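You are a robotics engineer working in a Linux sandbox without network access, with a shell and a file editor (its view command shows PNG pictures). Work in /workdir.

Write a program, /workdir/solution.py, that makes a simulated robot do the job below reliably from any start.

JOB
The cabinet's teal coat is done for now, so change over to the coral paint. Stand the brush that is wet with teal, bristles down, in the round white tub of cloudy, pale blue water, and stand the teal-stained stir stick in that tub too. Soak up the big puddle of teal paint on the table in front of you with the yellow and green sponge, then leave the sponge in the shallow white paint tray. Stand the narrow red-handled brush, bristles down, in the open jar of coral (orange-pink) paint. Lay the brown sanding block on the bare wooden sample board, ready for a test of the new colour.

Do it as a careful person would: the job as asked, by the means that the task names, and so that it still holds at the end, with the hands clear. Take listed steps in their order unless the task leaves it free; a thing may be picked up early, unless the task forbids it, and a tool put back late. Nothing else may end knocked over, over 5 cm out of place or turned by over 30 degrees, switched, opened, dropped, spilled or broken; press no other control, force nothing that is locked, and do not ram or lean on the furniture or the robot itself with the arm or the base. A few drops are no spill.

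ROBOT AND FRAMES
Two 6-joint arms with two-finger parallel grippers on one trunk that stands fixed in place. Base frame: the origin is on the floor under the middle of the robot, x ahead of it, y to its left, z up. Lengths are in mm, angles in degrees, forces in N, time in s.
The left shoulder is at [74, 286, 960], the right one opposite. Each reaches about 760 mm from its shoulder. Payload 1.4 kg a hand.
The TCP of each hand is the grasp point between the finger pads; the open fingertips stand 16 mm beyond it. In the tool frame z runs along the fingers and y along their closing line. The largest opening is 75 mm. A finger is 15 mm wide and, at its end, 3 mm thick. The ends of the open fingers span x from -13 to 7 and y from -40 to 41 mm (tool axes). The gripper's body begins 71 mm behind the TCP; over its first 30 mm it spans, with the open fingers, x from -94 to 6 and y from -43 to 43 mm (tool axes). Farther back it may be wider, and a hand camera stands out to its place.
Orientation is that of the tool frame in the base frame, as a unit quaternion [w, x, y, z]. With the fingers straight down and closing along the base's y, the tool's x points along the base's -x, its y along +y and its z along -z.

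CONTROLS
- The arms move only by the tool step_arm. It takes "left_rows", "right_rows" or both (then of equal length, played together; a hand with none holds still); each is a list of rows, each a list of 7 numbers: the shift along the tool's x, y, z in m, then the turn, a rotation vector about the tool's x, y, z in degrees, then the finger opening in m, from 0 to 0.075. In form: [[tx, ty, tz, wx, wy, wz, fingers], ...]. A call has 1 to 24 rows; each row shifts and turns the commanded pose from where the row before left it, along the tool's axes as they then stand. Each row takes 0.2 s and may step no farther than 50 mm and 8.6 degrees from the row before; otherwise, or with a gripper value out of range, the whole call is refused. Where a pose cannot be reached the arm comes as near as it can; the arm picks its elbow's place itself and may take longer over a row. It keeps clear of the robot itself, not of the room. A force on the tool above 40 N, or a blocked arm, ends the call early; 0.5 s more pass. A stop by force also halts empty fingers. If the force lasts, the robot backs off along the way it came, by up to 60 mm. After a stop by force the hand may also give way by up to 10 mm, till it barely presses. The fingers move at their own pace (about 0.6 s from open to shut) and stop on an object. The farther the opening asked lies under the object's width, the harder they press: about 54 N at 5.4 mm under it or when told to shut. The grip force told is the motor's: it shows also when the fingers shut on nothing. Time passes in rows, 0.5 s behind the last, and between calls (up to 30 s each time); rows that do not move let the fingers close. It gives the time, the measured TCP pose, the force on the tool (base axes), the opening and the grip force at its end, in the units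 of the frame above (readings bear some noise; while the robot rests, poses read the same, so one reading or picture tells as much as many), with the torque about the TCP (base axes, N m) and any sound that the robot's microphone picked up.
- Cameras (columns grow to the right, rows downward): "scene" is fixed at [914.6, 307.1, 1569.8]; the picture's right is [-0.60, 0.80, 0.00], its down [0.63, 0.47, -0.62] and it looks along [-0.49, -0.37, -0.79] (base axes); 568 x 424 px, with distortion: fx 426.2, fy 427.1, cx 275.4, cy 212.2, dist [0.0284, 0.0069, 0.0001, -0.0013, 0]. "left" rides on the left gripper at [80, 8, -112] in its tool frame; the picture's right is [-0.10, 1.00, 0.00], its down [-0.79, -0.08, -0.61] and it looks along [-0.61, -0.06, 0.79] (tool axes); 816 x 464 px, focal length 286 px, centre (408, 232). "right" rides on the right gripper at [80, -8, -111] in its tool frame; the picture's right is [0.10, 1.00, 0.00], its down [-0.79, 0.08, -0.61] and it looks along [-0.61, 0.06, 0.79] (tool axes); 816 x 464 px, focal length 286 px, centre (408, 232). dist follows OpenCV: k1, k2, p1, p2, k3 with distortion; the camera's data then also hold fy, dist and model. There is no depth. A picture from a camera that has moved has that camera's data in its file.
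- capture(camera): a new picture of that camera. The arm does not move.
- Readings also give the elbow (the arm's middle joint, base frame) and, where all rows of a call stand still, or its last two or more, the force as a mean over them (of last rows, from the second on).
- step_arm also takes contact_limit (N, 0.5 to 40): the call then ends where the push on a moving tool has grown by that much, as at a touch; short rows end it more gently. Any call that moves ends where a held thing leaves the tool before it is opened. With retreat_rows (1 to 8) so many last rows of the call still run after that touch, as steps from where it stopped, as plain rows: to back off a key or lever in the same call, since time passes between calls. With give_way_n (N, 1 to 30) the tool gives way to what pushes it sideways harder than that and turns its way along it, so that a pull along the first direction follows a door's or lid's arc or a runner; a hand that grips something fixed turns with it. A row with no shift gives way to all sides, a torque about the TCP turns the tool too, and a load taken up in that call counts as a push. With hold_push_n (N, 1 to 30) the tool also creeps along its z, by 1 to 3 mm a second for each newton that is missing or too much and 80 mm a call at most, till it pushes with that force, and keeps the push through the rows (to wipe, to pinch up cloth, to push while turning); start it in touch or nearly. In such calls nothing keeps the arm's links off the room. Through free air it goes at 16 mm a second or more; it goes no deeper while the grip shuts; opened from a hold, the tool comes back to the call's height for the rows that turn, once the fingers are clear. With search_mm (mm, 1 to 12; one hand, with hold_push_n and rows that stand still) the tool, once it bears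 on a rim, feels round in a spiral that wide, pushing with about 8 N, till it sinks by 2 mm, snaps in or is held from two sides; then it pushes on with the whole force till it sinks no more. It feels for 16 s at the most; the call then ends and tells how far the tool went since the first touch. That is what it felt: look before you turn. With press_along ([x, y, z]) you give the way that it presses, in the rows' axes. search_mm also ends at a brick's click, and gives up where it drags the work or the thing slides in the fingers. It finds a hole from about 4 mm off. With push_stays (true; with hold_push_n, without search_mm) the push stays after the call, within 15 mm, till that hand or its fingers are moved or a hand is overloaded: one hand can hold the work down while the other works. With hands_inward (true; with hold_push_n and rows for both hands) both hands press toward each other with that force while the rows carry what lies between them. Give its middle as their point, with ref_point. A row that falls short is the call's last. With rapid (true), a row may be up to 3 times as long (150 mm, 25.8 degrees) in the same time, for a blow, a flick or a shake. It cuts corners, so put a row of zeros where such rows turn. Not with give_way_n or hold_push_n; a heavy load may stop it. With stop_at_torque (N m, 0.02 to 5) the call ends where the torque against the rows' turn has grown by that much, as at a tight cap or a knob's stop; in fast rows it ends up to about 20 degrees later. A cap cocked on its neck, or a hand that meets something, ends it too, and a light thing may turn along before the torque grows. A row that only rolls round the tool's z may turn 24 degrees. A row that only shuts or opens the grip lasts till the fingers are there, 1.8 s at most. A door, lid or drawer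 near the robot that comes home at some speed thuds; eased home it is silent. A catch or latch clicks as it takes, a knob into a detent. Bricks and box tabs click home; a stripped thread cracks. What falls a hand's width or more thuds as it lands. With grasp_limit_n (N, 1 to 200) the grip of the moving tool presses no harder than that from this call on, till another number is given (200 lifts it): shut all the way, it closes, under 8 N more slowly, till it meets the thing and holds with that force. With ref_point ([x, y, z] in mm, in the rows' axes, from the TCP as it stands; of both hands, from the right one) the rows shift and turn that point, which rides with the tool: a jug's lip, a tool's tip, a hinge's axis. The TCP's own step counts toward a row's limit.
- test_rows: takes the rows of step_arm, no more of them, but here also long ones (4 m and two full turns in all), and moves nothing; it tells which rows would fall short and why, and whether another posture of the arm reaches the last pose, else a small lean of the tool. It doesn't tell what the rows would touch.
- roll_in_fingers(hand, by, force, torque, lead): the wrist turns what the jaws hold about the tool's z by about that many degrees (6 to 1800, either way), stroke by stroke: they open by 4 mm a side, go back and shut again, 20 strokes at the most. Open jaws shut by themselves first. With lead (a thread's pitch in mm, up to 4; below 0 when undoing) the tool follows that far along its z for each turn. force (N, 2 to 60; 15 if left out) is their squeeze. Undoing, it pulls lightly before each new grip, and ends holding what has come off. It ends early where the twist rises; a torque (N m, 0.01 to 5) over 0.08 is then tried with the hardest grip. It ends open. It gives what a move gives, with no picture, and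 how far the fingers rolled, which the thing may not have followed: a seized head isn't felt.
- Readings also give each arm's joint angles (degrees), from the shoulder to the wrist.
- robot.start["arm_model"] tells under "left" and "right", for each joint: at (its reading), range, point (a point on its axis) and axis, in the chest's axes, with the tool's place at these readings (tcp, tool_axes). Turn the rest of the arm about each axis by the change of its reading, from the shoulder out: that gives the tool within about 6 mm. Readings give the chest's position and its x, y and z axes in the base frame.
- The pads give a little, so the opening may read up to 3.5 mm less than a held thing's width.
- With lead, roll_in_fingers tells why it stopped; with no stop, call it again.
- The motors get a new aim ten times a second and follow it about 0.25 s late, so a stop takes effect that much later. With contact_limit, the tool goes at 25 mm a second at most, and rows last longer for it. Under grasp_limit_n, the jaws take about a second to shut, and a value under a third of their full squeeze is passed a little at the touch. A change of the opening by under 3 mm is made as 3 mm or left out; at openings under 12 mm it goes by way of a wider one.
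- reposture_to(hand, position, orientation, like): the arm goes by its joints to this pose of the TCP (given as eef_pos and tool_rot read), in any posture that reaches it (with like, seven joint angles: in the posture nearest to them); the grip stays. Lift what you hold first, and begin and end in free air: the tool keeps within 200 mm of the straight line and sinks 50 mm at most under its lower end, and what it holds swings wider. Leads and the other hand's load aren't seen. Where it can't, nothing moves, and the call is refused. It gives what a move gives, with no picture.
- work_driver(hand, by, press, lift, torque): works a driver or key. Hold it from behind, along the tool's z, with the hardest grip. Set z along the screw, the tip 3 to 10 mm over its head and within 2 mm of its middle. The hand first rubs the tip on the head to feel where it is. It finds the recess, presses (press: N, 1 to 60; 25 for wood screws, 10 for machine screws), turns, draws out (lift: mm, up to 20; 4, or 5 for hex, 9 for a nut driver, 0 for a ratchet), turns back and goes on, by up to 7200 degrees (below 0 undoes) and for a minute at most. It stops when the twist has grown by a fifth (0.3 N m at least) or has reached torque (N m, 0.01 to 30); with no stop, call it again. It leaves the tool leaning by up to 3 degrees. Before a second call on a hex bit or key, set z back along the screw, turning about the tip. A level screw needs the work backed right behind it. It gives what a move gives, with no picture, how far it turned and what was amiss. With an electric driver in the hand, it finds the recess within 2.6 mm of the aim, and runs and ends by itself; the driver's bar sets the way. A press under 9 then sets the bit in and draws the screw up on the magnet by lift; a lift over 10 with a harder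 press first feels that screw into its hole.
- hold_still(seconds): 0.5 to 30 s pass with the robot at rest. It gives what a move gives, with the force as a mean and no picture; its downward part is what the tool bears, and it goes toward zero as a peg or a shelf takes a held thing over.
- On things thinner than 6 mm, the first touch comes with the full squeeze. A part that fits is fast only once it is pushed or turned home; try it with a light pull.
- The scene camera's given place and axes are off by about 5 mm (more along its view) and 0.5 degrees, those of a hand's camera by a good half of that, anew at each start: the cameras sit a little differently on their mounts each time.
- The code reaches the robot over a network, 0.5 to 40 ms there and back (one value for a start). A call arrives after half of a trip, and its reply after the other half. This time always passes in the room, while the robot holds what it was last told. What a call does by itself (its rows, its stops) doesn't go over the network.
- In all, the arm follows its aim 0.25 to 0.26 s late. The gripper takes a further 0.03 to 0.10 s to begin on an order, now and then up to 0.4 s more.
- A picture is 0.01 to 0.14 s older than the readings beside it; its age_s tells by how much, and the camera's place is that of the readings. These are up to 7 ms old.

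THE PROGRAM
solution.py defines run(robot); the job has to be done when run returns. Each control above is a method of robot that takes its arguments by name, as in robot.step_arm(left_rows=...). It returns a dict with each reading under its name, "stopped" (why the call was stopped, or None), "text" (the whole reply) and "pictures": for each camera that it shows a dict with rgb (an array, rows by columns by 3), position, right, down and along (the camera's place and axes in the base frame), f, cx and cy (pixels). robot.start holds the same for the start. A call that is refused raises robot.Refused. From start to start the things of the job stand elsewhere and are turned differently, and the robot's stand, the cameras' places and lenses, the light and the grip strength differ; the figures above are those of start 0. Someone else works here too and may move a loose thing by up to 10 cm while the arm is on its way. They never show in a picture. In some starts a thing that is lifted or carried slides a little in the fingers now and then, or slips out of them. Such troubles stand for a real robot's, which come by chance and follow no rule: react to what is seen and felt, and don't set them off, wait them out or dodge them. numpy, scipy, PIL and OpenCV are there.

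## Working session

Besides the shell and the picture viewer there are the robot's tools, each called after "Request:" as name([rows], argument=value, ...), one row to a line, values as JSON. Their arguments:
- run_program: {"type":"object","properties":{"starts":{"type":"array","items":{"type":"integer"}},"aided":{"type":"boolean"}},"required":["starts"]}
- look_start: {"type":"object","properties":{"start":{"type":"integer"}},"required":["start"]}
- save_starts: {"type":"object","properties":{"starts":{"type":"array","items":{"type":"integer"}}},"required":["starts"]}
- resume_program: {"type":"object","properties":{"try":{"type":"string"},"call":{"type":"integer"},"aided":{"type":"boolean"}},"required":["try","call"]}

Start 0 reads:
time: 0.0
left_eef_pos: [267.8, 50.6, 1013.0]
left_tool_rot: [0.002, 0.003, 1.0, -0.004]
left_ft_force: [-0.2, -0.2, -0.3]
left_moment: [0.03, -0.01, 0.03]
left_opening: 75.0
left_finger_force: 0.0
left_joint angles: [44.7, 18.6, 0.0, 75.3, 85.7, 89.8, 44.3]
left_elbow: [133.7, 226.8, 1209.9]
right_eef_pos: [256.9, -212.9, 1033.9]
right_tool_rot: [0.0, 0.002, 1.0, 0.003]
right_ft_force: [0.6, 0.0, 0.3]
right_moment: [0.01, 0.01, 0.02]
right_opening: 75.0
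right_finger_force: 0.1
right_joint angles: [19.6, -2.5, 0.0, 94.7, 87.7, 89.7, 19.8]
right_elbow: [68.0, -297.1, 1224.1]
chest position: [0.2, 0.1, 960.0]
chest axes: [[1.0, -0.0002, 0.0], [0.0002, 1.0, 0.0], [0.0, 0.0, 1.0]]
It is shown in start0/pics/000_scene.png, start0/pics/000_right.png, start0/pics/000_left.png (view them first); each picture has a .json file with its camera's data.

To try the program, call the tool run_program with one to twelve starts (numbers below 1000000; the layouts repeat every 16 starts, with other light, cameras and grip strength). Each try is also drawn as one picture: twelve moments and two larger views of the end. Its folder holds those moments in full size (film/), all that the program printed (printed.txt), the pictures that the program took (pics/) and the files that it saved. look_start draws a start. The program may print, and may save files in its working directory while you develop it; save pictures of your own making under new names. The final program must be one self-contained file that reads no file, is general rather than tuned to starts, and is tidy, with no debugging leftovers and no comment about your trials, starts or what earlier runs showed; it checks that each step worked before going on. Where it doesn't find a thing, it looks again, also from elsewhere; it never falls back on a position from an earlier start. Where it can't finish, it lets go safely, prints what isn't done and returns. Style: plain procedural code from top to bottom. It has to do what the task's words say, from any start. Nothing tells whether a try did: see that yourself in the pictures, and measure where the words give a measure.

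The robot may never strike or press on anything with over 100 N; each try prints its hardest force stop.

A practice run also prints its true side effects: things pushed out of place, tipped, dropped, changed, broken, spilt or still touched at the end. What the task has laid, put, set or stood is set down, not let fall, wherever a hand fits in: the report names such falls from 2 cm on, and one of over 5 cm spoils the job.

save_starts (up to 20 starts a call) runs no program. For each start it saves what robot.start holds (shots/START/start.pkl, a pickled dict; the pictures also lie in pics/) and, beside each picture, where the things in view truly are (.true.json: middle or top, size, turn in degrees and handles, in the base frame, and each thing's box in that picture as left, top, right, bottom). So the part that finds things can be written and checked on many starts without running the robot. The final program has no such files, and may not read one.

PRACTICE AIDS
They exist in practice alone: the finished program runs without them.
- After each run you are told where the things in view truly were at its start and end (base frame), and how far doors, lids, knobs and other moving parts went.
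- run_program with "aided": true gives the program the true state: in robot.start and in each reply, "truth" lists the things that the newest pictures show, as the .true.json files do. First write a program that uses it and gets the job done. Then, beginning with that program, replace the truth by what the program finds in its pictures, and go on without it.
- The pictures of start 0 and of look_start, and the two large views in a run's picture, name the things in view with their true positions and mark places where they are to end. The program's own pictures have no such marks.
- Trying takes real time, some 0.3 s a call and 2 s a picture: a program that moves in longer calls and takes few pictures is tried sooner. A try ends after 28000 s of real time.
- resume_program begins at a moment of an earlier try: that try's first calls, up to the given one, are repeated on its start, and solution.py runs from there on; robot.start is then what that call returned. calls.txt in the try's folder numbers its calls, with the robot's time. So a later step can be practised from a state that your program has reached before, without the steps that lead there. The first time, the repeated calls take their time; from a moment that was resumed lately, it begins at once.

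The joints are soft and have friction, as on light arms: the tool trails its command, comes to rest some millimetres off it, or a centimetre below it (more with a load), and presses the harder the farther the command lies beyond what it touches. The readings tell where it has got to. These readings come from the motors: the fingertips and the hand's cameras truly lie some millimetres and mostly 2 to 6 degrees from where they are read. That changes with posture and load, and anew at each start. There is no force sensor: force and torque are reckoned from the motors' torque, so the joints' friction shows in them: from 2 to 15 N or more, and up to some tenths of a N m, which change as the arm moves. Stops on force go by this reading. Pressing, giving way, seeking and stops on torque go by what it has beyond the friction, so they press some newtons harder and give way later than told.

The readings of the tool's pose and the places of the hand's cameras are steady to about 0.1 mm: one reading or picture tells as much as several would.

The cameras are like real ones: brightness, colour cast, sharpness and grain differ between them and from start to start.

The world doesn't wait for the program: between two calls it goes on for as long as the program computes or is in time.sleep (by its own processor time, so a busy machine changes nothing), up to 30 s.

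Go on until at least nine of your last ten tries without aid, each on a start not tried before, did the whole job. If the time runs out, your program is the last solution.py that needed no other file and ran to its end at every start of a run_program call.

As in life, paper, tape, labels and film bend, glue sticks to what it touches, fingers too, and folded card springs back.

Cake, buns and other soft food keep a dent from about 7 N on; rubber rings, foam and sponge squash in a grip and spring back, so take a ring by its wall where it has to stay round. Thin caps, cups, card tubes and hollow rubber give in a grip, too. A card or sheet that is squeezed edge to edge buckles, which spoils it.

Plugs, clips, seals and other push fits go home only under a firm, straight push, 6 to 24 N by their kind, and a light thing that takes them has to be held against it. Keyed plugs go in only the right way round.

```bash
cd /workdir; ls -laR . | head -50; nproc; free -g; python3 -c "import cv2, scipy, numpy; print(cv2.__version__, scipy.__version__, numpy.__version__)"; python3 --version; cat start0/pics/*.json
```

```text
.:
total 16
drwxr-xr-x  4 agent agent 4096 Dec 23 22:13 .
drwxr-xr-x 22 root  root  4096 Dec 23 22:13 ..
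drwxr-xr-x  2 agent agent 4096 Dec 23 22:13 pics
drwxr-xr-x  3 agent agent 4096 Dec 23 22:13 start0

./pics:
total 8
drwxr-xr-x 2 agent agent 4096 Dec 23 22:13 .
drwxr-xr-x 4 agent agent 4096 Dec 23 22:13 ..

./start0:
total 12
drwxr-xr-x 3 agent agent 4096 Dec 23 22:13 .
drwxr-xr-x 4 agent agent 4096 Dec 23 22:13 ..
drwxr-xr-x 2 agent agent 4096 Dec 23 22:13 pics

./start0/pics:
total 1432
drwxr-xr-x 2 agent agent   4096 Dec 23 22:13 .
drwxr-xr-x 3 agent agent   4096 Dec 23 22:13 ..
-rw-r--r-- 1 agent agent    196 Jan  1  1970 000_left.json
-rw-r--r-- 1 agent agent 473734 Jan  1  1970 000_left.png
-rw-r--r-- 1 agent agent    197 Jan  1  1970 000_right.json
-rw-r--r-- 1 agent agent 586726 Jan  1  1970 000_right.png
-rw-r--r-- 1 agent agent    272 Jan  1  1970 000_scene.json
-rw-r--r-- 1 agent agent 376980 Jan  1  1970 000_scene.png
2
               total        used        free      shared  buff/cache   available
Mem:               3           0           3           0           0           3
Swap:              0           0           0
4.12.0 1.16.1 2.3.5
Python 3.13.15
{"position": [186.8, 59.6, 1124.5], "right": [0.1038, 0.9946, -0.0071], "down": [0.785, -0.0775, 0.6146], "along": [0.6107, -0.0694, -0.7888], "f": 286.5, "cx": 408.0, "cy": 232.0, "age_s": 0.083}{"position": [175.6, -221.7, 1145.5], "right": [-0.0941, 0.9956, 0.0051], "down": [0.7875, 0.0712, 0.6122], "along": [0.6091, 0.0616, -0.7907], "f": 286.5, "cx": 408.0, "cy": 232.0, "age_s": 0.093}{"position": [914.6, 307.1, 1569.8], "right": [-0.5973, 0.802, 0.0], "down": [0.6317, 0.4705, -0.6161], "along": [-0.4941, -0.368, -0.7877], "f": 426.2, "cx": 275.4, "cy": 212.2, "fy": 427.1, "dist": [0.0284, 0.0069, 0.0001, -0.0013, 0], "model": "radial", "age_s": 0.102}
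```

View /workdir/start0/pics/000_scene.png

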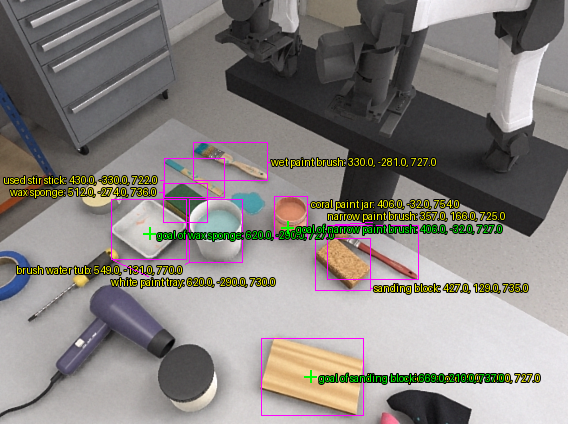

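View /workdir/start0/pics/000_right.png

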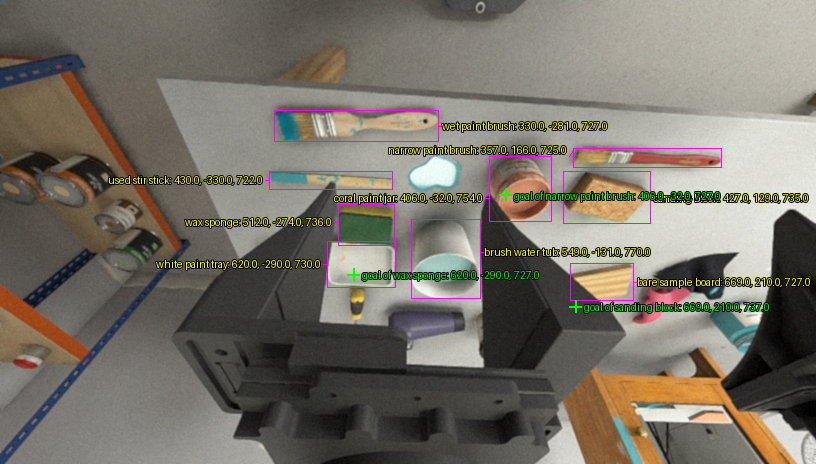

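View /workdir/start0/pics/000_left.png

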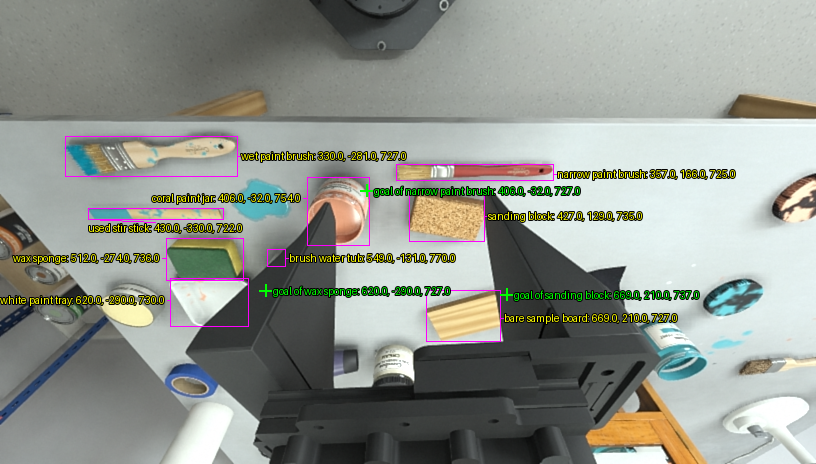

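Request:
save_starts(starts=[0,1,2,3,4,5,6,7,8,9,10,11,12,13,14,15])

```text
shots/0: start.pkl, pics/000_scene.true.json, pics/000_right.true.json, pics/000_left.true.json
shots/1: start.pkl, pics/000_scene.true.json, pics/000_right.true.json, pics/000_left.true.json
shots/2: start.pkl, pics/000_scene.true.json, pics/000_right.true.json, pics/000_left.true.json
shots/3: start.pkl, pics/000_scene.true.json, pics/000_right.true.json, pics/000_left.true.json
shots/4: start.pkl, pics/000_scene.true.json, pics/000_right.true.json, pics/000_left.true.json
shots/5: start.pkl, pics/000_scene.true.json, pics/000_right.true.json, pics/000_left.true.json
shots/6: start.pkl, pics/000_scene.true.json, pics/000_right.true.json, pics/000_left.true.json
shots/7: start.pkl, pics/000_scene.true.json, pics/000_right.true.json, pics/000_left.true.json
shots/8: start.pkl, pics/000_scene.true.json, pics/000_right.true.json, pics/000_left.true.json
shots/9: start.pkl, pics/000_scene.true.json, pics/000_right.true.json, pics/000_left.true.json
shots/10: start.pkl, pics/000_scene.true.json, pics/000_right.true.json, pics/000_left.true.json
shots/11: start.pkl, pics/000_scene.true.json, pics/000_right.true.json, pics/000_left.true.json
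shots/12: start.pkl, pics/000_scene.true.json, pics/000_right.true.json, pics/000_left.true.json
shots/13: start.pkl, pics/000_scene.true.json, pics/000_right.true.json, pics/000_left.true.json
shots/14: start.pkl, pics/000_scene.true.json, pics/000_right.true.json, pics/000_left.true.json
shots/15: start.pkl, pics/000_scene.true.json, pics/000_right.true.json, pics/000_left.true.json
```

```bash
cd /workdir; ls shots/0 shots/0/pics; cat shots/0/pics/000_scene.true.json; echo; python3 -c "
import pickle,pprint
s=pickle.load(open('shots/0/start.pkl','rb'))
for k,v in s.items():
    if k=='pictures':
        for c,p in v.items(): print(c,{a:(b if a!='rgb' else b.shape) for a,b in p.items()})
    else: print(k); pprint.pprint(v,width=200)
"
```

```text
shots/0:
pics
start.pkl

shots/0/pics:
000_left.json
000_left.png
000_left.true.json
000_right.json
000_right.png
000_right.true.json
000_scene.json
000_scene.png
000_scene.true.json
{"time_s": 0.0, "things": [{"name": "wet paint brush", "centre": [330.0, -281.0, 727.0], "size": [228.0, 43.0, 14.0], "yaw": -84.0, "tilt": 0, "foot_top_z": [719.0, 734.0], "box": [193, 142, 267, 180]}, {"name": "brush water tub", "centre": [549.0, -131.0, 770.0], "size": [116.0, 113.0, 100.0], "yaw": 1.0, "tilt": 0, "foot_top_z": [720.0, 820.0], "box": [189, 199, 242, 262]}, {"name": "used stir stick", "centre": [430.0, -330.0, 722.0], "size": [200.0, 18.0, 4.0], "yaw": -90.0, "tilt": 0, "foot_top_z": [720.0, 724.0], "box": [164, 158, 224, 197]}, {"name": "wax sponge", "centre": [512.0, -274.0, 736.0], "corners": [[544.0, -231.0, 723.0], [484.0, -228.0, 723.0], [480.0, -317.0, 737.0], [540.0, -320.0, 723.0]], "top_z": 752.0, "box": [163, 183, 207, 222]}, {"name": "white paint tray", "centre": [620.0, -290.0, 730.0], "size": [135.0, 120.0, 20.0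], "yaw": -90.0, "tilt": 0, "foot_top_z": [720.0, 740.0], "box": [111, 199, 186, 259]}, {"name": "sanding block", "centre": [427.0, 129.0, 735.0], "size": [110.0, 62.0, 30.0], "yaw": 79.0, "tilt": 0, "foot_top_z": [720.0, 750.0], "box": [315, 238, 370, 290]}, {"name": "bare sample board", "centre": [669.0, 210.0, 727.0], "size": [180.0, 100.0, 14.0], "yaw": -68.0, "tilt": 0, "foot_top_z": [720.0, 734.0], "box": [261, 338, 363, 415]}, {"name": "narrow paint brush", "centre": [357.0, 166.0, 725.0], "size": [228.0, 22.0, 10.0], "yaw": -89.0, "tilt": 0, "foot_top_z": [719.0, 731.0], "box": [327, 225, 418, 279]}, {"name": "coral paint jar", "centre": [406.0, -32.0, 754.0], "size": [78.0, 78.0, 68.0], "yaw": -94.0, "tilt": 0, "foot_top_z": [720.0, 788.0], "box": [274, 196, 307, 238]}]}
stopped
None
text
('time: 0.0\n'
 'left_eef_pos: [267.8, 50.6, 1013.0]\n'
 'left_tool_rot: [0.002, 0.003, 1.0, -0.004]\n'
 'left_ft_force: [-0.2, -0.2, -0.3]\n'
 'left_moment: [0.03, -0.01, 0.03]\n'
 'left_opening: 75.0\n'
 'left_finger_force: 0.0\n'
 'left_joint angles: [44.7, 18.6, 0.0, 75.3, 85.7, 89.8, 44.3]\n'
 'left_elbow: [133.7, 226.8, 1209.9]\n'
 'right_eef_pos: [256.9, -212.9, 1033.9]\n'
 'right_tool_rot: [0.0, 0.002, 1.0, 0.003]\n'
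 'right_ft_force: [0.6, 0.0, 0.3]\n'
 'right_moment: [0.01, 0.01, 0.02]\n'
 'right_opening: 75.0\n'
 'right_finger_force: 0.1\n'
 'right_joint angles: [19.6, -2.5, 0.0, 94.7, 87.7, 89.7, 19.8]\n'
 'right_elbow: [68.0, -297.1, 1224.1]\n'
 'chest position: [0.2, 0.1, 960.0]\n'
 'chest axes: [[1.0, -0.0002, 0.0], [0.0002, 1.0, 0.0], [0.0, 0.0, 1.0]]')
time
0.0
left_eef_pos
[267.8, 50.6, 1013.0]
left_tool_rot
[0.002, 0.003, 1.0, -0.004]
left_ft_force
[-0.2, -0.2, -0.3]
left_moment
[0.03, -0.01, 0.03]
left_opening
75.0
left_finger_force
0.0
left_joint angles
[44.7, 18.6, 0.0, 75.3, 85.7, 89.8, 44.3]
left_elbow
[133.7, 226.8, 1209.9]
right_eef_pos
[256.9, -212.9, 1033.9]
right_tool_rot
[0.0, 0.002, 1.0, 0.003]
right_ft_force
[0.6, 0.0, 0.3]
right_moment
[0.01, 0.01, 0.02]
right_opening
75.0
right_finger_force
0.1
right_joint angles
[19.6, -2.5, 0.0, 94.7, 87.7, 89.7, 19.8]
right_elbow
[68.0, -297.1, 1224.1]
chest position
[0.2, 0.1, 960.0]
chest axes
[[1.0, -0.0002, 0.0], [0.0002, 1.0, 0.0], [0.0, 0.0, 1.0]]
scene {'position': array([ 914.6,  307.1, 1569.8]), 'right': array([-0.5973,  0.802 ,  0.    ]), 'down': array([ 0.6317,  0.4705, -0.6161]), 'along': array([-0.4941, -0.368 , -0.7877]), 'f': 426.2, 'cx': 275.4, 'cy': 212.2, 'fy': 427.1, 'dist': array([ 0.0284,  0.0069,  0.0001, -0.0013,  0.    ]), 'model': 'radial', 'age_s': 0.102, 'rgb': (424, 568, 3)}
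right {'position': array([ 175.6, -221.7, 1145.5]), 'right': array([-0.0941,  0.9956,  0.0051]), 'down': array([0.7875, 0.0712, 0.6122]), 'along': array([ 0.6091,  0.0616, -0.7907]), 'f': 286.5, 'cx': 408.0, 'cy': 232.0, 'age_s': 0.093, 'rgb': (464, 816, 3)}
left {'position': array([ 186.8,   59.6, 1124.5]), 'right': array([ 0.1038,  0.9946, -0.0071]), 'down': array([ 0.785 , -0.0775,  0.6146]), 'along': array([ 0.6107, -0.0694, -0.7888]), 'f': 286.5, 'cx': 408.0, 'cy': 232.0, 'age_s': 0.083, 'rgb': (464, 816, 3)}
arm_model
{'left': {'at': [44.68, 18.62, 0.0, 75.3, 85.65, 89.84, 44.32],
          'axis': [[0.0, 0.0, -1.0], [0.7031, 0.7111, 0.0], [0.0, 0.0, 0.0], [0.7031, 0.7111, 0.0], [0.7031, 0.7111, 0.0], [0.7111, -0.7031, 0.0075], [-0.0033, 0.0072, 1.0]],
          'point': [[60.0, 300.0, -40.9], [74.2, 285.9, 0.0], [74.2, 285.9, 0.0], [134.1, 226.6, 250.2], [310.9, 51.9, 293.3], [339.4, 23.8, 219.6], [311.4, 51.3, 184.0]],
          'range': [[-148.0, 173.0], [-88.0, 118.0], [0.0, 0.0], [2.0, 175.0], [-88.0, 88.0], [2.0, 178.0], [-118.0, 118.0]],
          'slides': [False, False, False, False, False, False, False],
          'tcp': [267.8, 50.6, 52.9],
          'tool_axes': [[-1.0, 0.0063, -0.0034], [0.0063, 1.0, -0.0072], [0.0033, -0.0072, -1.0]]},
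 'right': {'at': [19.64, -2.48, 0.0, 94.71, 87.65, 89.71, 19.82],
           'axis': [[0.0, 0.0, 1.0], [-0.3361, 0.9418, 0.0], [0.0, 0.0, 0.0], [-0.3361, 0.9418, 0.0], [-0.3361, 0.9418, 0.0], [-0.9418, -0.3361, -0.002], [0.0002, 0.0055, -1.0]],
           'point': [[60.0, -300.0, -40.9], [78.8, -293.3, 0.0], [78.8, -293.3, 0.0], [68.1, -297.1, 263.8], [300.8, -214.0, 314.2], [338.2, -200.7, 240.3], [301.0, -213.8, 204.9]],
           'range': [[-148.0, 173.0], [-88.0, 118.0], [0.0, 0.0], [2.0, 175.0], [-88.0, 88.0], [2.0, 178.0], [-118.0, 118.0]],
           'slides': [False, False, False, False, False, False, False],
           'tcp': [257.0, -213.0, 73.9],
           'tool_axes': [[-1.0, 0.0032, -0.0002], [0.0032, 1.0, 0.0055], [0.0002, 0.0055, -1.0]]}}
```

```bash
cd /workdir; mkdir -p dev; cat > dev/sheet.py <<'E'
import pickle,numpy as np,cv2,json
for cam,per,cols in (('scene',8,3),('right',8,2),('left',8,2)):
    ims=[]
    for s in range(16):
        st=pickle.load(open(f'shots/{s}/start.pkl','rb'))
        im=st['pictures'][cam]['rgb'][:,:,::-1].copy()
        cv2.putText(im,str(s),(5,25),0,0.9,(0,0,255),2)
        ims.append(im)
    if cam=='scene': per=6
    for k in range(0,16,per):
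        g=ims[k:k+per]
        while len(g)%cols: g.append(np.zeros_like(g[0]))
        cv2.imwrite(f'dev/sheet_{cam}_{k}.png',np.vstack([np.hstack(g[i:i+cols]) for i in range(0,len(g),cols)]))
E
python3 dev/sheet.py; python3 - <<'E'
import json,pickle
names={}
for s in range(16):
    th={}
    for c in ('scene','right','left'):
        for t in json.load(open(f'/workdir/shots/{s}/pics/000_{c}.true.json'))['things']:
            th[t['name']]=t
    for n,t in th.items(): names.setdefault(n,[]).append((s,t))
    st=pickle.load(open(f'/workdir/shots/{s}/start.pkl','rb'))
    print(s,st['left_eef_pos'],st['right_eef_pos'],st['chest position'],st['pictures']['scene']['position'],st['pictures']['scene']['f'],st['pictures']['scene']['rgb'].shape,st['pictures']['left']['f'],st['pictures']['left']['rgb'].shape)
for n,l in names.items():
    print(n)
    for s,t in l: print('  ',s,t['centre'],t.get('size'),t.get('yaw'),t.get('foot_top_z',t.get('top_z')),t.get('corners',''))
E
```

```text
0 [267.8, 50.6, 1013.0] [256.9, -212.9, 1033.9] [0.2, 0.1, 960.0] [ 914.6  307.1 1569.8] 426.2 (424, 568, 3) 286.5 (464, 816, 3)
1 [303.1, 133.8, 1011.8] [289.7, -164.6, 1011.7] [-0.1, -0.2, 959.9] [ 992.2 -633.3 1870.4] 574.1 (424, 568, 3) 286.5 (464, 816, 3)
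2 [265.0, 62.6, 1012.3] [248.3, -480.2, 1009.6] [0.1, 0.0, 960.0] [ 761.8 -665.3 1626.3] 420.3 (424, 568, 3) 286.5 (464, 816, 3)
3 [305.5, 130.4, 1011.9] [302.9, -141.0, 1011.6] [-0.1, 0.1, 960.0] [1075.  -356.3 1458.8] 466.7 (424, 568, 3) 286.5 (464, 816, 3)
4 [302.4, 140.1, 1012.3] [303.3, -141.5, 1012.0] [-0.0, 0.0, 960.0] [1164.2  127.7 1440. ] 452.4 (424, 568, 3) 286.5 (464, 816, 3)
5 [265.9, 57.8, 1012.2] [238.6, -488.7, 1009.9] [-0.1, -0.1, 960.0] [ 647.8  653.2 1464.2] 495.0 (424, 568, 3) 286.5 (464, 816, 3)
6 [307.4, 131.4, 1011.9] [255.5, -94.9, 1012.0] [0.0, 0.1, 960.1] [1077.2 -481.2 1415.7] 466.1 (424, 568, 3) 286.5 (464, 816, 3)
7 [253.8, 101.3, 1011.3] [318.7, -231.7, 1011.6] [0.1, 0.0, 960.0] [ 809.4  425.  1624.6] 419.9 (424, 568, 3) 286.5 (464, 816, 3)
8 [308.4, 131.0, 1011.9] [280.2, -180.8, 1011.3] [-0.0, -0.1, 959.9] [ 922.  -326.2 1611.7] 396.3 (424, 568, 3) 286.5 (464, 816, 3)
9 [262.6, 70.6, 1012.2] [284.9, -171.6, 1011.6] [-0.1, -0.1, 959.9] [1000.2  -42.5 1616. ] 510.3 (424, 568, 3) 286.5 (464, 816, 3)
10 [262.0, 73.5, 1012.2] [283.7, -171.9, 1011.0] [0.0, 0.1, 960.0] [1305.1   -3.4 1404.5] 505.3 (424, 568, 3) 286.5 (464, 816, 3)
11 [271.4, 35.7, 1012.6] [314.1, -237.3, 1011.4] [0.2, -0.1, 959.8] [ 921.1 -612.7 1391.1] 427.2 (424, 568, 3) 286.5 (464, 816, 3)
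12 [256.6, 93.4, 1012.8] [281.6, -178.6, 1011.6] [0.1, 0.0, 959.9] [ 830.2 -381.6 1622.3] 397.7 (424, 568, 3) 286.5 (464, 816, 3)
13 [261.3, 83.0, 1011.6] [300.1, -153.4, 1014.7] [-0.1, -0.2, 960.1] [ 899.7  400.2 1671.2] 450.1 (424, 568, 3) 286.5 (464, 816, 3)
14 [260.0, 84.3, 1011.8] [300.2, -145.5, 1010.2] [0.0, 0.1, 960.0] [ 773.7 -756.4 1371.9] 458.0 (424, 568, 3) 286.5 (464, 816, 3)
15 [253.1, 104.3, 1011.2] [298.0, -157.5, 1014.9] [-0.0, 0.0, 959.9] [1154.9  226.2 1497.7] 549.8 (424, 568, 3) 286.5 (464, 816, 3)
wet paint brush
   0 [330.0, -281.0, 727.0] [228.0, 43.0, 14.0] -84.0 [719.0, 734.0] 
   1 [400.0, -238.0, 727.0] [228.0, 43.0, 14.0] -90.0 [719.0, 734.0] 
   2 [450.0, -238.0, 727.0] [228.0, 43.0, 14.0] -90.0 [719.0, 734.0] 
   3 [400.0, -238.0, 727.0] [228.0, 43.0, 14.0] -90.0 [719.0, 734.0] 
   4 [400.0, -188.0, 727.0] [228.0, 43.0, 14.0] -90.0 [719.0, 734.0] 
   5 [450.0, -238.0, 727.0] [228.0, 43.0, 14.0] -90.0 [719.0, 734.0] 
   6 [397.0, -176.0, 727.0] [228.0, 43.0, 14.0] -87.0 [719.0, 734.0] 
   7 [382.0, -255.0, 727.0] [228.0, 43.0, 14.0] -72.0 [719.0, 734.0] 
   8 [389.0, -289.0, 727.0] [228.0, 43.0, 14.0] 88.0 [719.0, 734.0] 
   9 [383.0, -190.0, 727.0] [228.0, 43.0, 14.0] -83.0 [719.0, 734.0] 
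   10 [450.0, -238.0, 727.0] [228.0, 43.0, 14.0] -90.0 [719.0, 734.0] 
   11 [350.0, -288.0, 727.0] [228.0, 43.0, 14.0] -90.0 [719.0, 734.0] 
   12 [350.0, -238.0, 727.0] [228.0, 43.0, 14.0] -90.0 [719.0, 734.0] 
   13 [401.0, -243.0, 727.0] [228.0, 43.0, 14.0] -95.0 [719.0, 734.0] 
   14 [418.0, -225.0, 727.0] [228.0, 43.0, 14.0] -107.0 [719.0, 734.0] 
   15 [400.0, -188.0, 727.0] [228.0, 43.0, 14.0] -90.0 [719.0, 734.0] 
brush water tub
   0 [549.0, -131.0, 770.0] [116.0, 113.0, 100.0] 1.0 [720.0, 820.0] 
   1 [653.0, -48.0, 770.0] [116.0, 113.0, 100.0] 176.0 [720.0, 820.0] 
   2 [680.0, -22.0, 770.0] [116.0, 113.0, 100.0] 70.0 [720.0, 820.0] 
   3 [645.0, -77.0, 770.0] [116.0, 113.0, 100.0] -88.0 [720.0, 820.0] 
   4 [688.0, 48.0, 770.0] [116.0, 113.0, 100.0] -134.0 [720.0, 820.0] 
   5 [660.0, -100.0, 770.0] [116.0, 113.0, 100.0] -90.0 [720.0, 820.0] 
   6 [685.0, -37.0, 770.0] [116.0, 113.0, 100.0] -102.0 [720.0, 820.0] 
   7 [640.0, -91.0, 770.0] [116.0, 113.0, 100.0] 168.0 [720.0, 820.0] 
   8 [631.0, -75.0, 770.0] [116.0, 113.0, 100.0] 86.0 [720.0, 820.0] 
   9 [610.0, -50.0, 770.0] [116.0, 113.0, 100.0] -90.0 [720.0, 820.0] 
   10 [711.0, -98.0, 770.0] [116.0, 113.0, 100.0] 176.0 [720.0, 820.0] 
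   11 [605.0, -147.0, 770.0] [116.0, 113.0, 100.0] -174.0 [720.0, 820.0] 
   12 [630.0, -107.0, 770.0] [116.0, 113.0, 100.0] -86.0 [720.0, 820.0] 
   13 [675.0, -20.0, 770.0] [116.0, 113.0, 100.0] -130.0 [720.0, 820.0] 
   14 [721.0, -40.0, 770.0] [116.0, 113.0, 100.0] 73.0 [720.0, 820.0] 
   15 [618.0, -40.0, 770.0] [116.0, 113.0, 100.0] 175.0 [720.0, 820.0] 
used stir stick
   0 [430.0, -330.0, 722.0] [200.0, 18.0, 4.0] -90.0 [720.0, 724.0] 
   1 [480.0, -280.0, 722.0] [200.0, 18.0, 4.0] -90.0 [720.0, 724.0] 
   2 [511.0, -337.0, 722.0] [200.0, 18.0, 4.0] 81.0 [720.0, 724.0] 
   3 [468.0, -278.0, 722.0] [200.0, 18.0, 4.0] 84.0 [720.0, 724.0] 
   4 [480.0, -230.0, 722.0] [200.0, 18.0, 4.0] -90.0 [720.0, 724.0] 
   5 [521.0, -309.0, 722.0] [200.0, 18.0, 4.0] -104.0 [720.0, 724.0] 
   6 [456.0, -331.0, 722.0] [200.0, 18.0, 4.0] -85.0 [720.0, 724.0] 
   7 [470.0, -422.0, 722.0] [200.0, 18.0, 4.0] 12.0 [720.0, 724.0] 
   8 [480.0, -280.0, 722.0] [200.0, 18.0, 4.0] -90.0 [720.0, 724.0] 
   9 [483.0, -248.0, 722.0] [200.0, 18.0, 4.0] -91.0 [720.0, 724.0] 
   10 [479.0, -405.0, 722.0] [200.0, 18.0, 4.0] 10.0 [720.0, 724.0] 
   11 [416.0, -323.0, 722.0] [200.0, 18.0, 4.0] 95.0 [720.0, 724.0] 
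   12 [417.0, -319.0, 722.0] [200.0, 18.0, 4.0] -76.0 [720.0, 724.0] 
   13 [480.0, -280.0, 722.0] [200.0, 18.0, 4.0] -90.0 [720.0, 724.0] 
   14 [501.0, -328.0, 722.0] [200.0, 18.0, 4.0] -92.0 [720.0, 724.0] 
   15 [480.0, -230.0, 722.0] [200.0, 18.0, 4.0] -90.0 [720.0, 724.0] 
wax sponge
   0 [512.0, -274.0, 736.0] None None 752.0 [[544.0, -231.0, 723.0], [484.0, -228.0, 723.0], [480.0, -317.0, 737.0], [540.0, -320.0, 723.0]]
   1 [540.0, -230.0, 736.0] None None 752.0 [[585.0, -260.0, 723.0], [551.0, -177.0, 723.0], [495.0, -200.0, 723.0], [529.0, -283.0, 737.0]]
   2 [594.0, -224.0, 736.0] None None 752.0 [[645.0, -207.0, 723.0], [559.0, -184.0, 737.0], [543.0, -242.0, 723.0], [630.0, -265.0, 723.0]]
   3 [530.0, -232.0, 736.0] None None 752.0 [[565.0, -191.0, 723.0], [505.0, -184.0, 737.0], [495.0, -273.0, 749.0], [554.0, -280.0, 723.0]]
   4 [536.0, -188.0, 736.0] None None 752.0 [[577.0, -154.0, 723.0], [520.0, -137.0, 723.0], [494.0, -222.0, 737.0], [552.0, -240.0, 723.0]]
   5 [611.0, -307.0, 736.0] None None 752.0 [[650.0, -270.0, 723.0], [591.0, -257.0, 723.0], [572.0, -345.0, 749.0], [631.0, -357.0, 723.0]]
   6 [538.0, -199.0, 736.0] None None 752.0 [[577.0, -236.0, 723.0], [557.0, -149.0, 723.0], [499.0, -162.0, 723.0], [518.0, -249.0, 737.0]]
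   7 [520.0, -273.0, 736.0] None None 752.0 [[570.0, -254.0, 723.0], [483.0, -234.0, 723.0], [470.0, -293.0, 737.0], [557.0, -312.0, 749.0]]
   8 [544.0, -258.0, 736.0] None None 752.0 [[594.0, -279.0, 723.0], [582.0, -220.0, 737.0], [494.0, -237.0, 749.0], [505.0, -296.0, 737.0]]
   9 [546.0, -266.0, 736.0] None None 752.0 [[593.0, -293.0, 723.0], [553.0, -213.0, 723.0], [499.0, -239.0, 737.0], [539.0, -320.0, 749.0]]
   10 [586.0, -277.0, 736.0] None None 752.0 [[636.0, -298.0, 749.0], [624.0, -239.0, 723.0], [536.0, -257.0, 723.0], [548.0, -315.0, 737.0]]
   11 [502.0, -300.0, 736.0] None None 752.0 [[544.0, -334.0, 737.0], [517.0, -248.0, 749.0], [460.0, -266.0, 723.0], [487.0, -352.0, 723.0]]
   12 [510.0, -260.0, 736.0] None None 752.0 [[540.0, -305.0, 723.0], [540.0, -215.0, 723.0], [480.0, -215.0, 723.0], [480.0, -305.0, 749.0]]
   13 [529.0, -268.0, 736.0] None None 752.0 [[565.0, -228.0, 723.0], [506.0, -220.0, 723.0], [493.0, -308.0, 737.0], [552.0, -317.0, 723.0]]
   14 [560.0, -260.0, 736.0] None None 752.0 [[590.0, -305.0, 723.0], [590.0, -215.0, 723.0], [530.0, -215.0, 723.0], [530.0, -305.0, 749.0]]
   15 [540.0, -208.0, 736.0] None None 752.0 [[573.0, -165.0, 749.0], [513.0, -162.0, 723.0], [507.0, -251.0, 723.0], [567.0, -255.0, 737.0]]
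white paint tray
   0 [620.0, -290.0, 730.0] [135.0, 120.0, 20.0] -90.0 [720.0, 740.0] 
   1 [668.0, -255.0, 730.0] [135.0, 120.0, 20.0] 89.0 [720.0, 740.0] 
   2 [731.0, -267.0, 730.0] [135.0, 120.0, 20.0] -86.0 [720.0, 740.0] 
   3 [670.0, -240.0, 730.0] [135.0, 120.0, 20.0] -90.0 [720.0, 740.0] 
   4 [678.0, -175.0, 730.0] [135.0, 120.0, 20.0] 90.0 [720.0, 740.0] 
   5 [734.0, -263.0, 730.0] [135.0, 120.0, 20.0] 94.0 [720.0, 740.0] 
   6 [670.0, -190.0, 730.0] [135.0, 120.0, 20.0] -90.0 [720.0, 740.0] 
   7 [670.0, -240.0, 730.0] [135.0, 120.0, 20.0] -90.0 [720.0, 740.0] 
   8 [670.0, -240.0, 730.0] [135.0, 120.0, 20.0] -90.0 [720.0, 740.0] 
   9 [675.0, -216.0, 730.0] [135.0, 120.0, 20.0] -87.0 [720.0, 740.0] 
   10 [720.0, -240.0, 730.0] [135.0, 120.0, 20.0] -90.0 [720.0, 740.0] 
   11 [620.0, -290.0, 730.0] [135.0, 120.0, 20.0] -90.0 [720.0, 740.0] 
   12 [628.0, -248.0, 730.0] [135.0, 120.0, 20.0] -2.0 [720.0, 740.0] 
   13 [658.0, -257.0, 730.0] [135.0, 120.0, 20.0] -106.0 [720.0, 740.0] 
   14 [670.0, -240.0, 730.0] [135.0, 120.0, 20.0] -90.0 [720.0, 740.0] 
   15 [676.0, -213.0, 730.0] [135.0, 120.0, 20.0] 2.0 [720.0, 740.0] 
sanding block
   0 [427.0, 129.0, 735.0] [110.0, 62.0, 30.0] 79.0 [720.0, 750.0] 
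   1 [499.0, 249.0, 735.0] [110.0, 62.0, 30.0] -90.0 [720.0, 750.0] 
   2 [559.0, 344.0, 735.0] [110.0, 62.0, 30.0] -102.0 [720.0, 750.0] 
   3 [469.0, 227.0, 735.0] [110.0, 62.0, 30.0] 92.0 [720.0, 750.0] 
   4 [517.0, 263.0, 735.0] [110.0, 62.0, 30.0] -94.0 [720.0, 750.0] 
   5 [547.0, 149.0, 735.0] [110.0, 62.0, 30.0] 0.0 [720.0, 750.0] 
   6 [489.0, 298.0, 735.0] [110.0, 62.0, 30.0] -65.0 [720.0, 750.0] 
   7 [490.0, 137.0, 735.0] [110.0, 62.0, 30.0] -79.0 [720.0, 750.0] 
   8 [507.0, 271.0, 735.0] [110.0, 62.0, 30.0] 157.0 [720.0, 750.0] 
   9 [494.0, 265.0, 735.0] [110.0, 62.0, 30.0] 128.0 [720.0, 750.0] 
   10 [552.0, 328.0, 735.0] [110.0, 62.0, 30.0] -177.0 [720.0, 750.0] 
   11 [463.0, 172.0, 735.0] [110.0, 62.0, 30.0] -99.0 [720.0, 750.0] 
   12 [448.0, 232.0, 735.0] [110.0, 62.0, 30.0] 76.0 [720.0, 750.0] 
   13 [468.0, 142.0, 735.0] [110.0, 62.0, 30.0] -59.0 [720.0, 750.0] 
   14 [507.0, 221.0, 735.0] [110.0, 62.0, 30.0] -84.0 [720.0, 750.0] 
   15 [409.0, 178.0, 735.0] [110.0, 62.0, 30.0] 0.0 [720.0, 750.0] 
bare sample board
   0 [669.0, 210.0, 727.0] [180.0, 100.0, 14.0] -68.0 [720.0, 734.0] 
   1 [676.0, 150.0, 727.0] [180.0, 100.0, 14.0] 178.0 [720.0, 734.0] 
   2 [770.0, 189.0, 727.0] [180.0, 100.0, 14.0] 108.0 [720.0, 734.0] 
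   3 [631.0, 260.0, 727.0] [180.0, 100.0, 14.0] 177.0 [720.0, 734.0] 
   4 [690.0, 315.0, 727.0] [180.0, 100.0, 14.0] -24.0 [720.0, 734.0] 
   5 [760.0, 204.0, 727.0] [180.0, 100.0, 14.0] 0.0 [720.0, 734.0] 
   6 [670.0, 324.0, 727.0] [180.0, 100.0, 14.0] 38.0 [720.0, 734.0] 
   7 [667.0, 283.0, 727.0] [180.0, 100.0, 14.0] -26.0 [720.0, 734.0] 
   8 [703.0, 177.0, 727.0] [180.0, 100.0, 14.0] -170.0 [720.0, 734.0] 
   9 [683.0, 261.0, 727.0] [180.0, 100.0, 14.0] 11.0 [720.0, 734.0] 
   10 [773.0, 225.0, 727.0] [180.0, 100.0, 14.0] -13.0 [720.0, 734.0] 
   11 [624.0, 238.0, 727.0] [180.0, 100.0, 14.0] 44.0 [720.0, 734.0] 
   12 [642.0, 214.0, 727.0] [180.0, 100.0, 14.0] 53.0 [720.0, 734.0] 
   13 [684.0, 239.0, 727.0] [180.0, 100.0, 14.0] 10.0 [720.0, 734.0] 
   14 [708.0, 262.0, 727.0] [180.0, 100.0, 14.0] -140.0 [720.0, 734.0] 
   15 [642.0, 277.0, 727.0] [180.0, 100.0, 14.0] 125.0 [720.0, 734.0] 
narrow paint brush
   0 [357.0, 166.0, 725.0] [228.0, 22.0, 10.0] -89.0 [719.0, 731.0] 
   1 [428.0, 311.0, 725.0] [228.0, 22.0, 10.0] -97.0 [719.0, 731.0] 
   2 [509.0, 155.0, 725.0] [228.0, 22.0, 10.0] 174.0 [719.0, 731.0] 
   3 [400.0, 259.0, 725.0] [228.0, 22.0, 10.0] -84.0 [719.0, 731.0] 
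   4 [416.0, 209.0, 725.0] [228.0, 22.0, 10.0] -93.0 [719.0, 731.0] 
   5 [419.0, 173.0, 725.0] [228.0, 22.0, 10.0] -105.0 [719.0, 731.0] 
   6 [411.0, 349.0, 725.0] [228.0, 22.0, 10.0] -89.0 [719.0, 731.0] 
   7 [432.0, 256.0, 725.0] [228.0, 22.0, 10.0] -169.0 [719.0, 731.0] 
   8 [410.0, 246.0, 725.0] [228.0, 22.0, 10.0] -93.0 [719.0, 731.0] 
   9 [398.0, 221.0, 725.0] [228.0, 22.0, 10.0] -90.0 [719.0, 731.0] 
   10 [421.0, 106.0, 725.0] [228.0, 22.0, 10.0] 80.0 [719.0, 731.0] 
   11 [337.0, 71.0, 725.0] [228.0, 22.0, 10.0] 115.0 [719.0, 731.0] 
   12 [327.0, 134.0, 725.0] [228.0, 22.0, 10.0] -105.0 [719.0, 731.0] 
   13 [431.0, 337.0, 725.0] [228.0, 22.0, 10.0] -91.0 [719.0, 731.0] 
   14 [411.0, 214.0, 725.0] [228.0, 22.0, 10.0] 105.0 [719.0, 731.0] 
   15 [372.0, 334.0, 725.0] [228.0, 22.0, 10.0] -106.0 [719.0, 731.0] 
coral paint jar
   0 [406.0, -32.0, 754.0] [78.0, 78.0, 68.0] -94.0 [720.0, 788.0] 
   1 [495.0, 65.0, 754.0] [78.0, 78.0, 68.0] -30.0 [720.0, 788.0] 
   2 [515.0, 24.0, 754.0] [78.0, 78.0, 68.0] -129.0 [720.0, 788.0] 
   3 [666.0, 94.0, 754.0] [78.0, 78.0, 68.0] -61.0 [720.0, 788.0] 
   4 [535.0, 92.0, 754.0] [78.0, 78.0, 68.0] 78.0 [720.0, 788.0] 
   5 [669.0, 24.0, 754.0] [78.0, 78.0, 68.0] -177.0 [720.0, 788.0] 
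   6 [486.0, 84.0, 754.0] [78.0, 78.0, 68.0] 160.0 [720.0, 788.0] 
   7 [734.0, 54.0, 754.0] [78.0, 78.0, 68.0] -42.0 [720.0, 788.0] 
   8 [446.0, 50.0, 754.0] [78.0, 78.0, 68.0] -43.0 [720.0, 788.0] 
   9 [619.0, 83.0, 754.0] [78.0, 78.0, 68.0] 142.0 [720.0, 788.0] 
   10 [681.0, 23.0, 754.0] [78.0, 78.0, 68.0] 89.0 [720.0, 788.0] 
   11 [498.0, -22.0, 754.0] [78.0, 78.0, 68.0] 167.0 [720.0, 788.0] 
   12 [454.0, 55.0, 754.0] [78.0, 78.0, 68.0] -124.0 [720.0, 788.0] 
   13 [487.0, 14.0, 754.0] [78.0, 78.0, 68.0] 79.0 [720.0, 788.0] 
   14 [585.0, -54.0, 754.0] [78.0, 78.0, 68.0] -109.0 [720.0, 788.0] 
   15 [459.0, 59.0, 754.0] [78.0, 78.0, 68.0] 178.0 [720.0, 788.0] 
```

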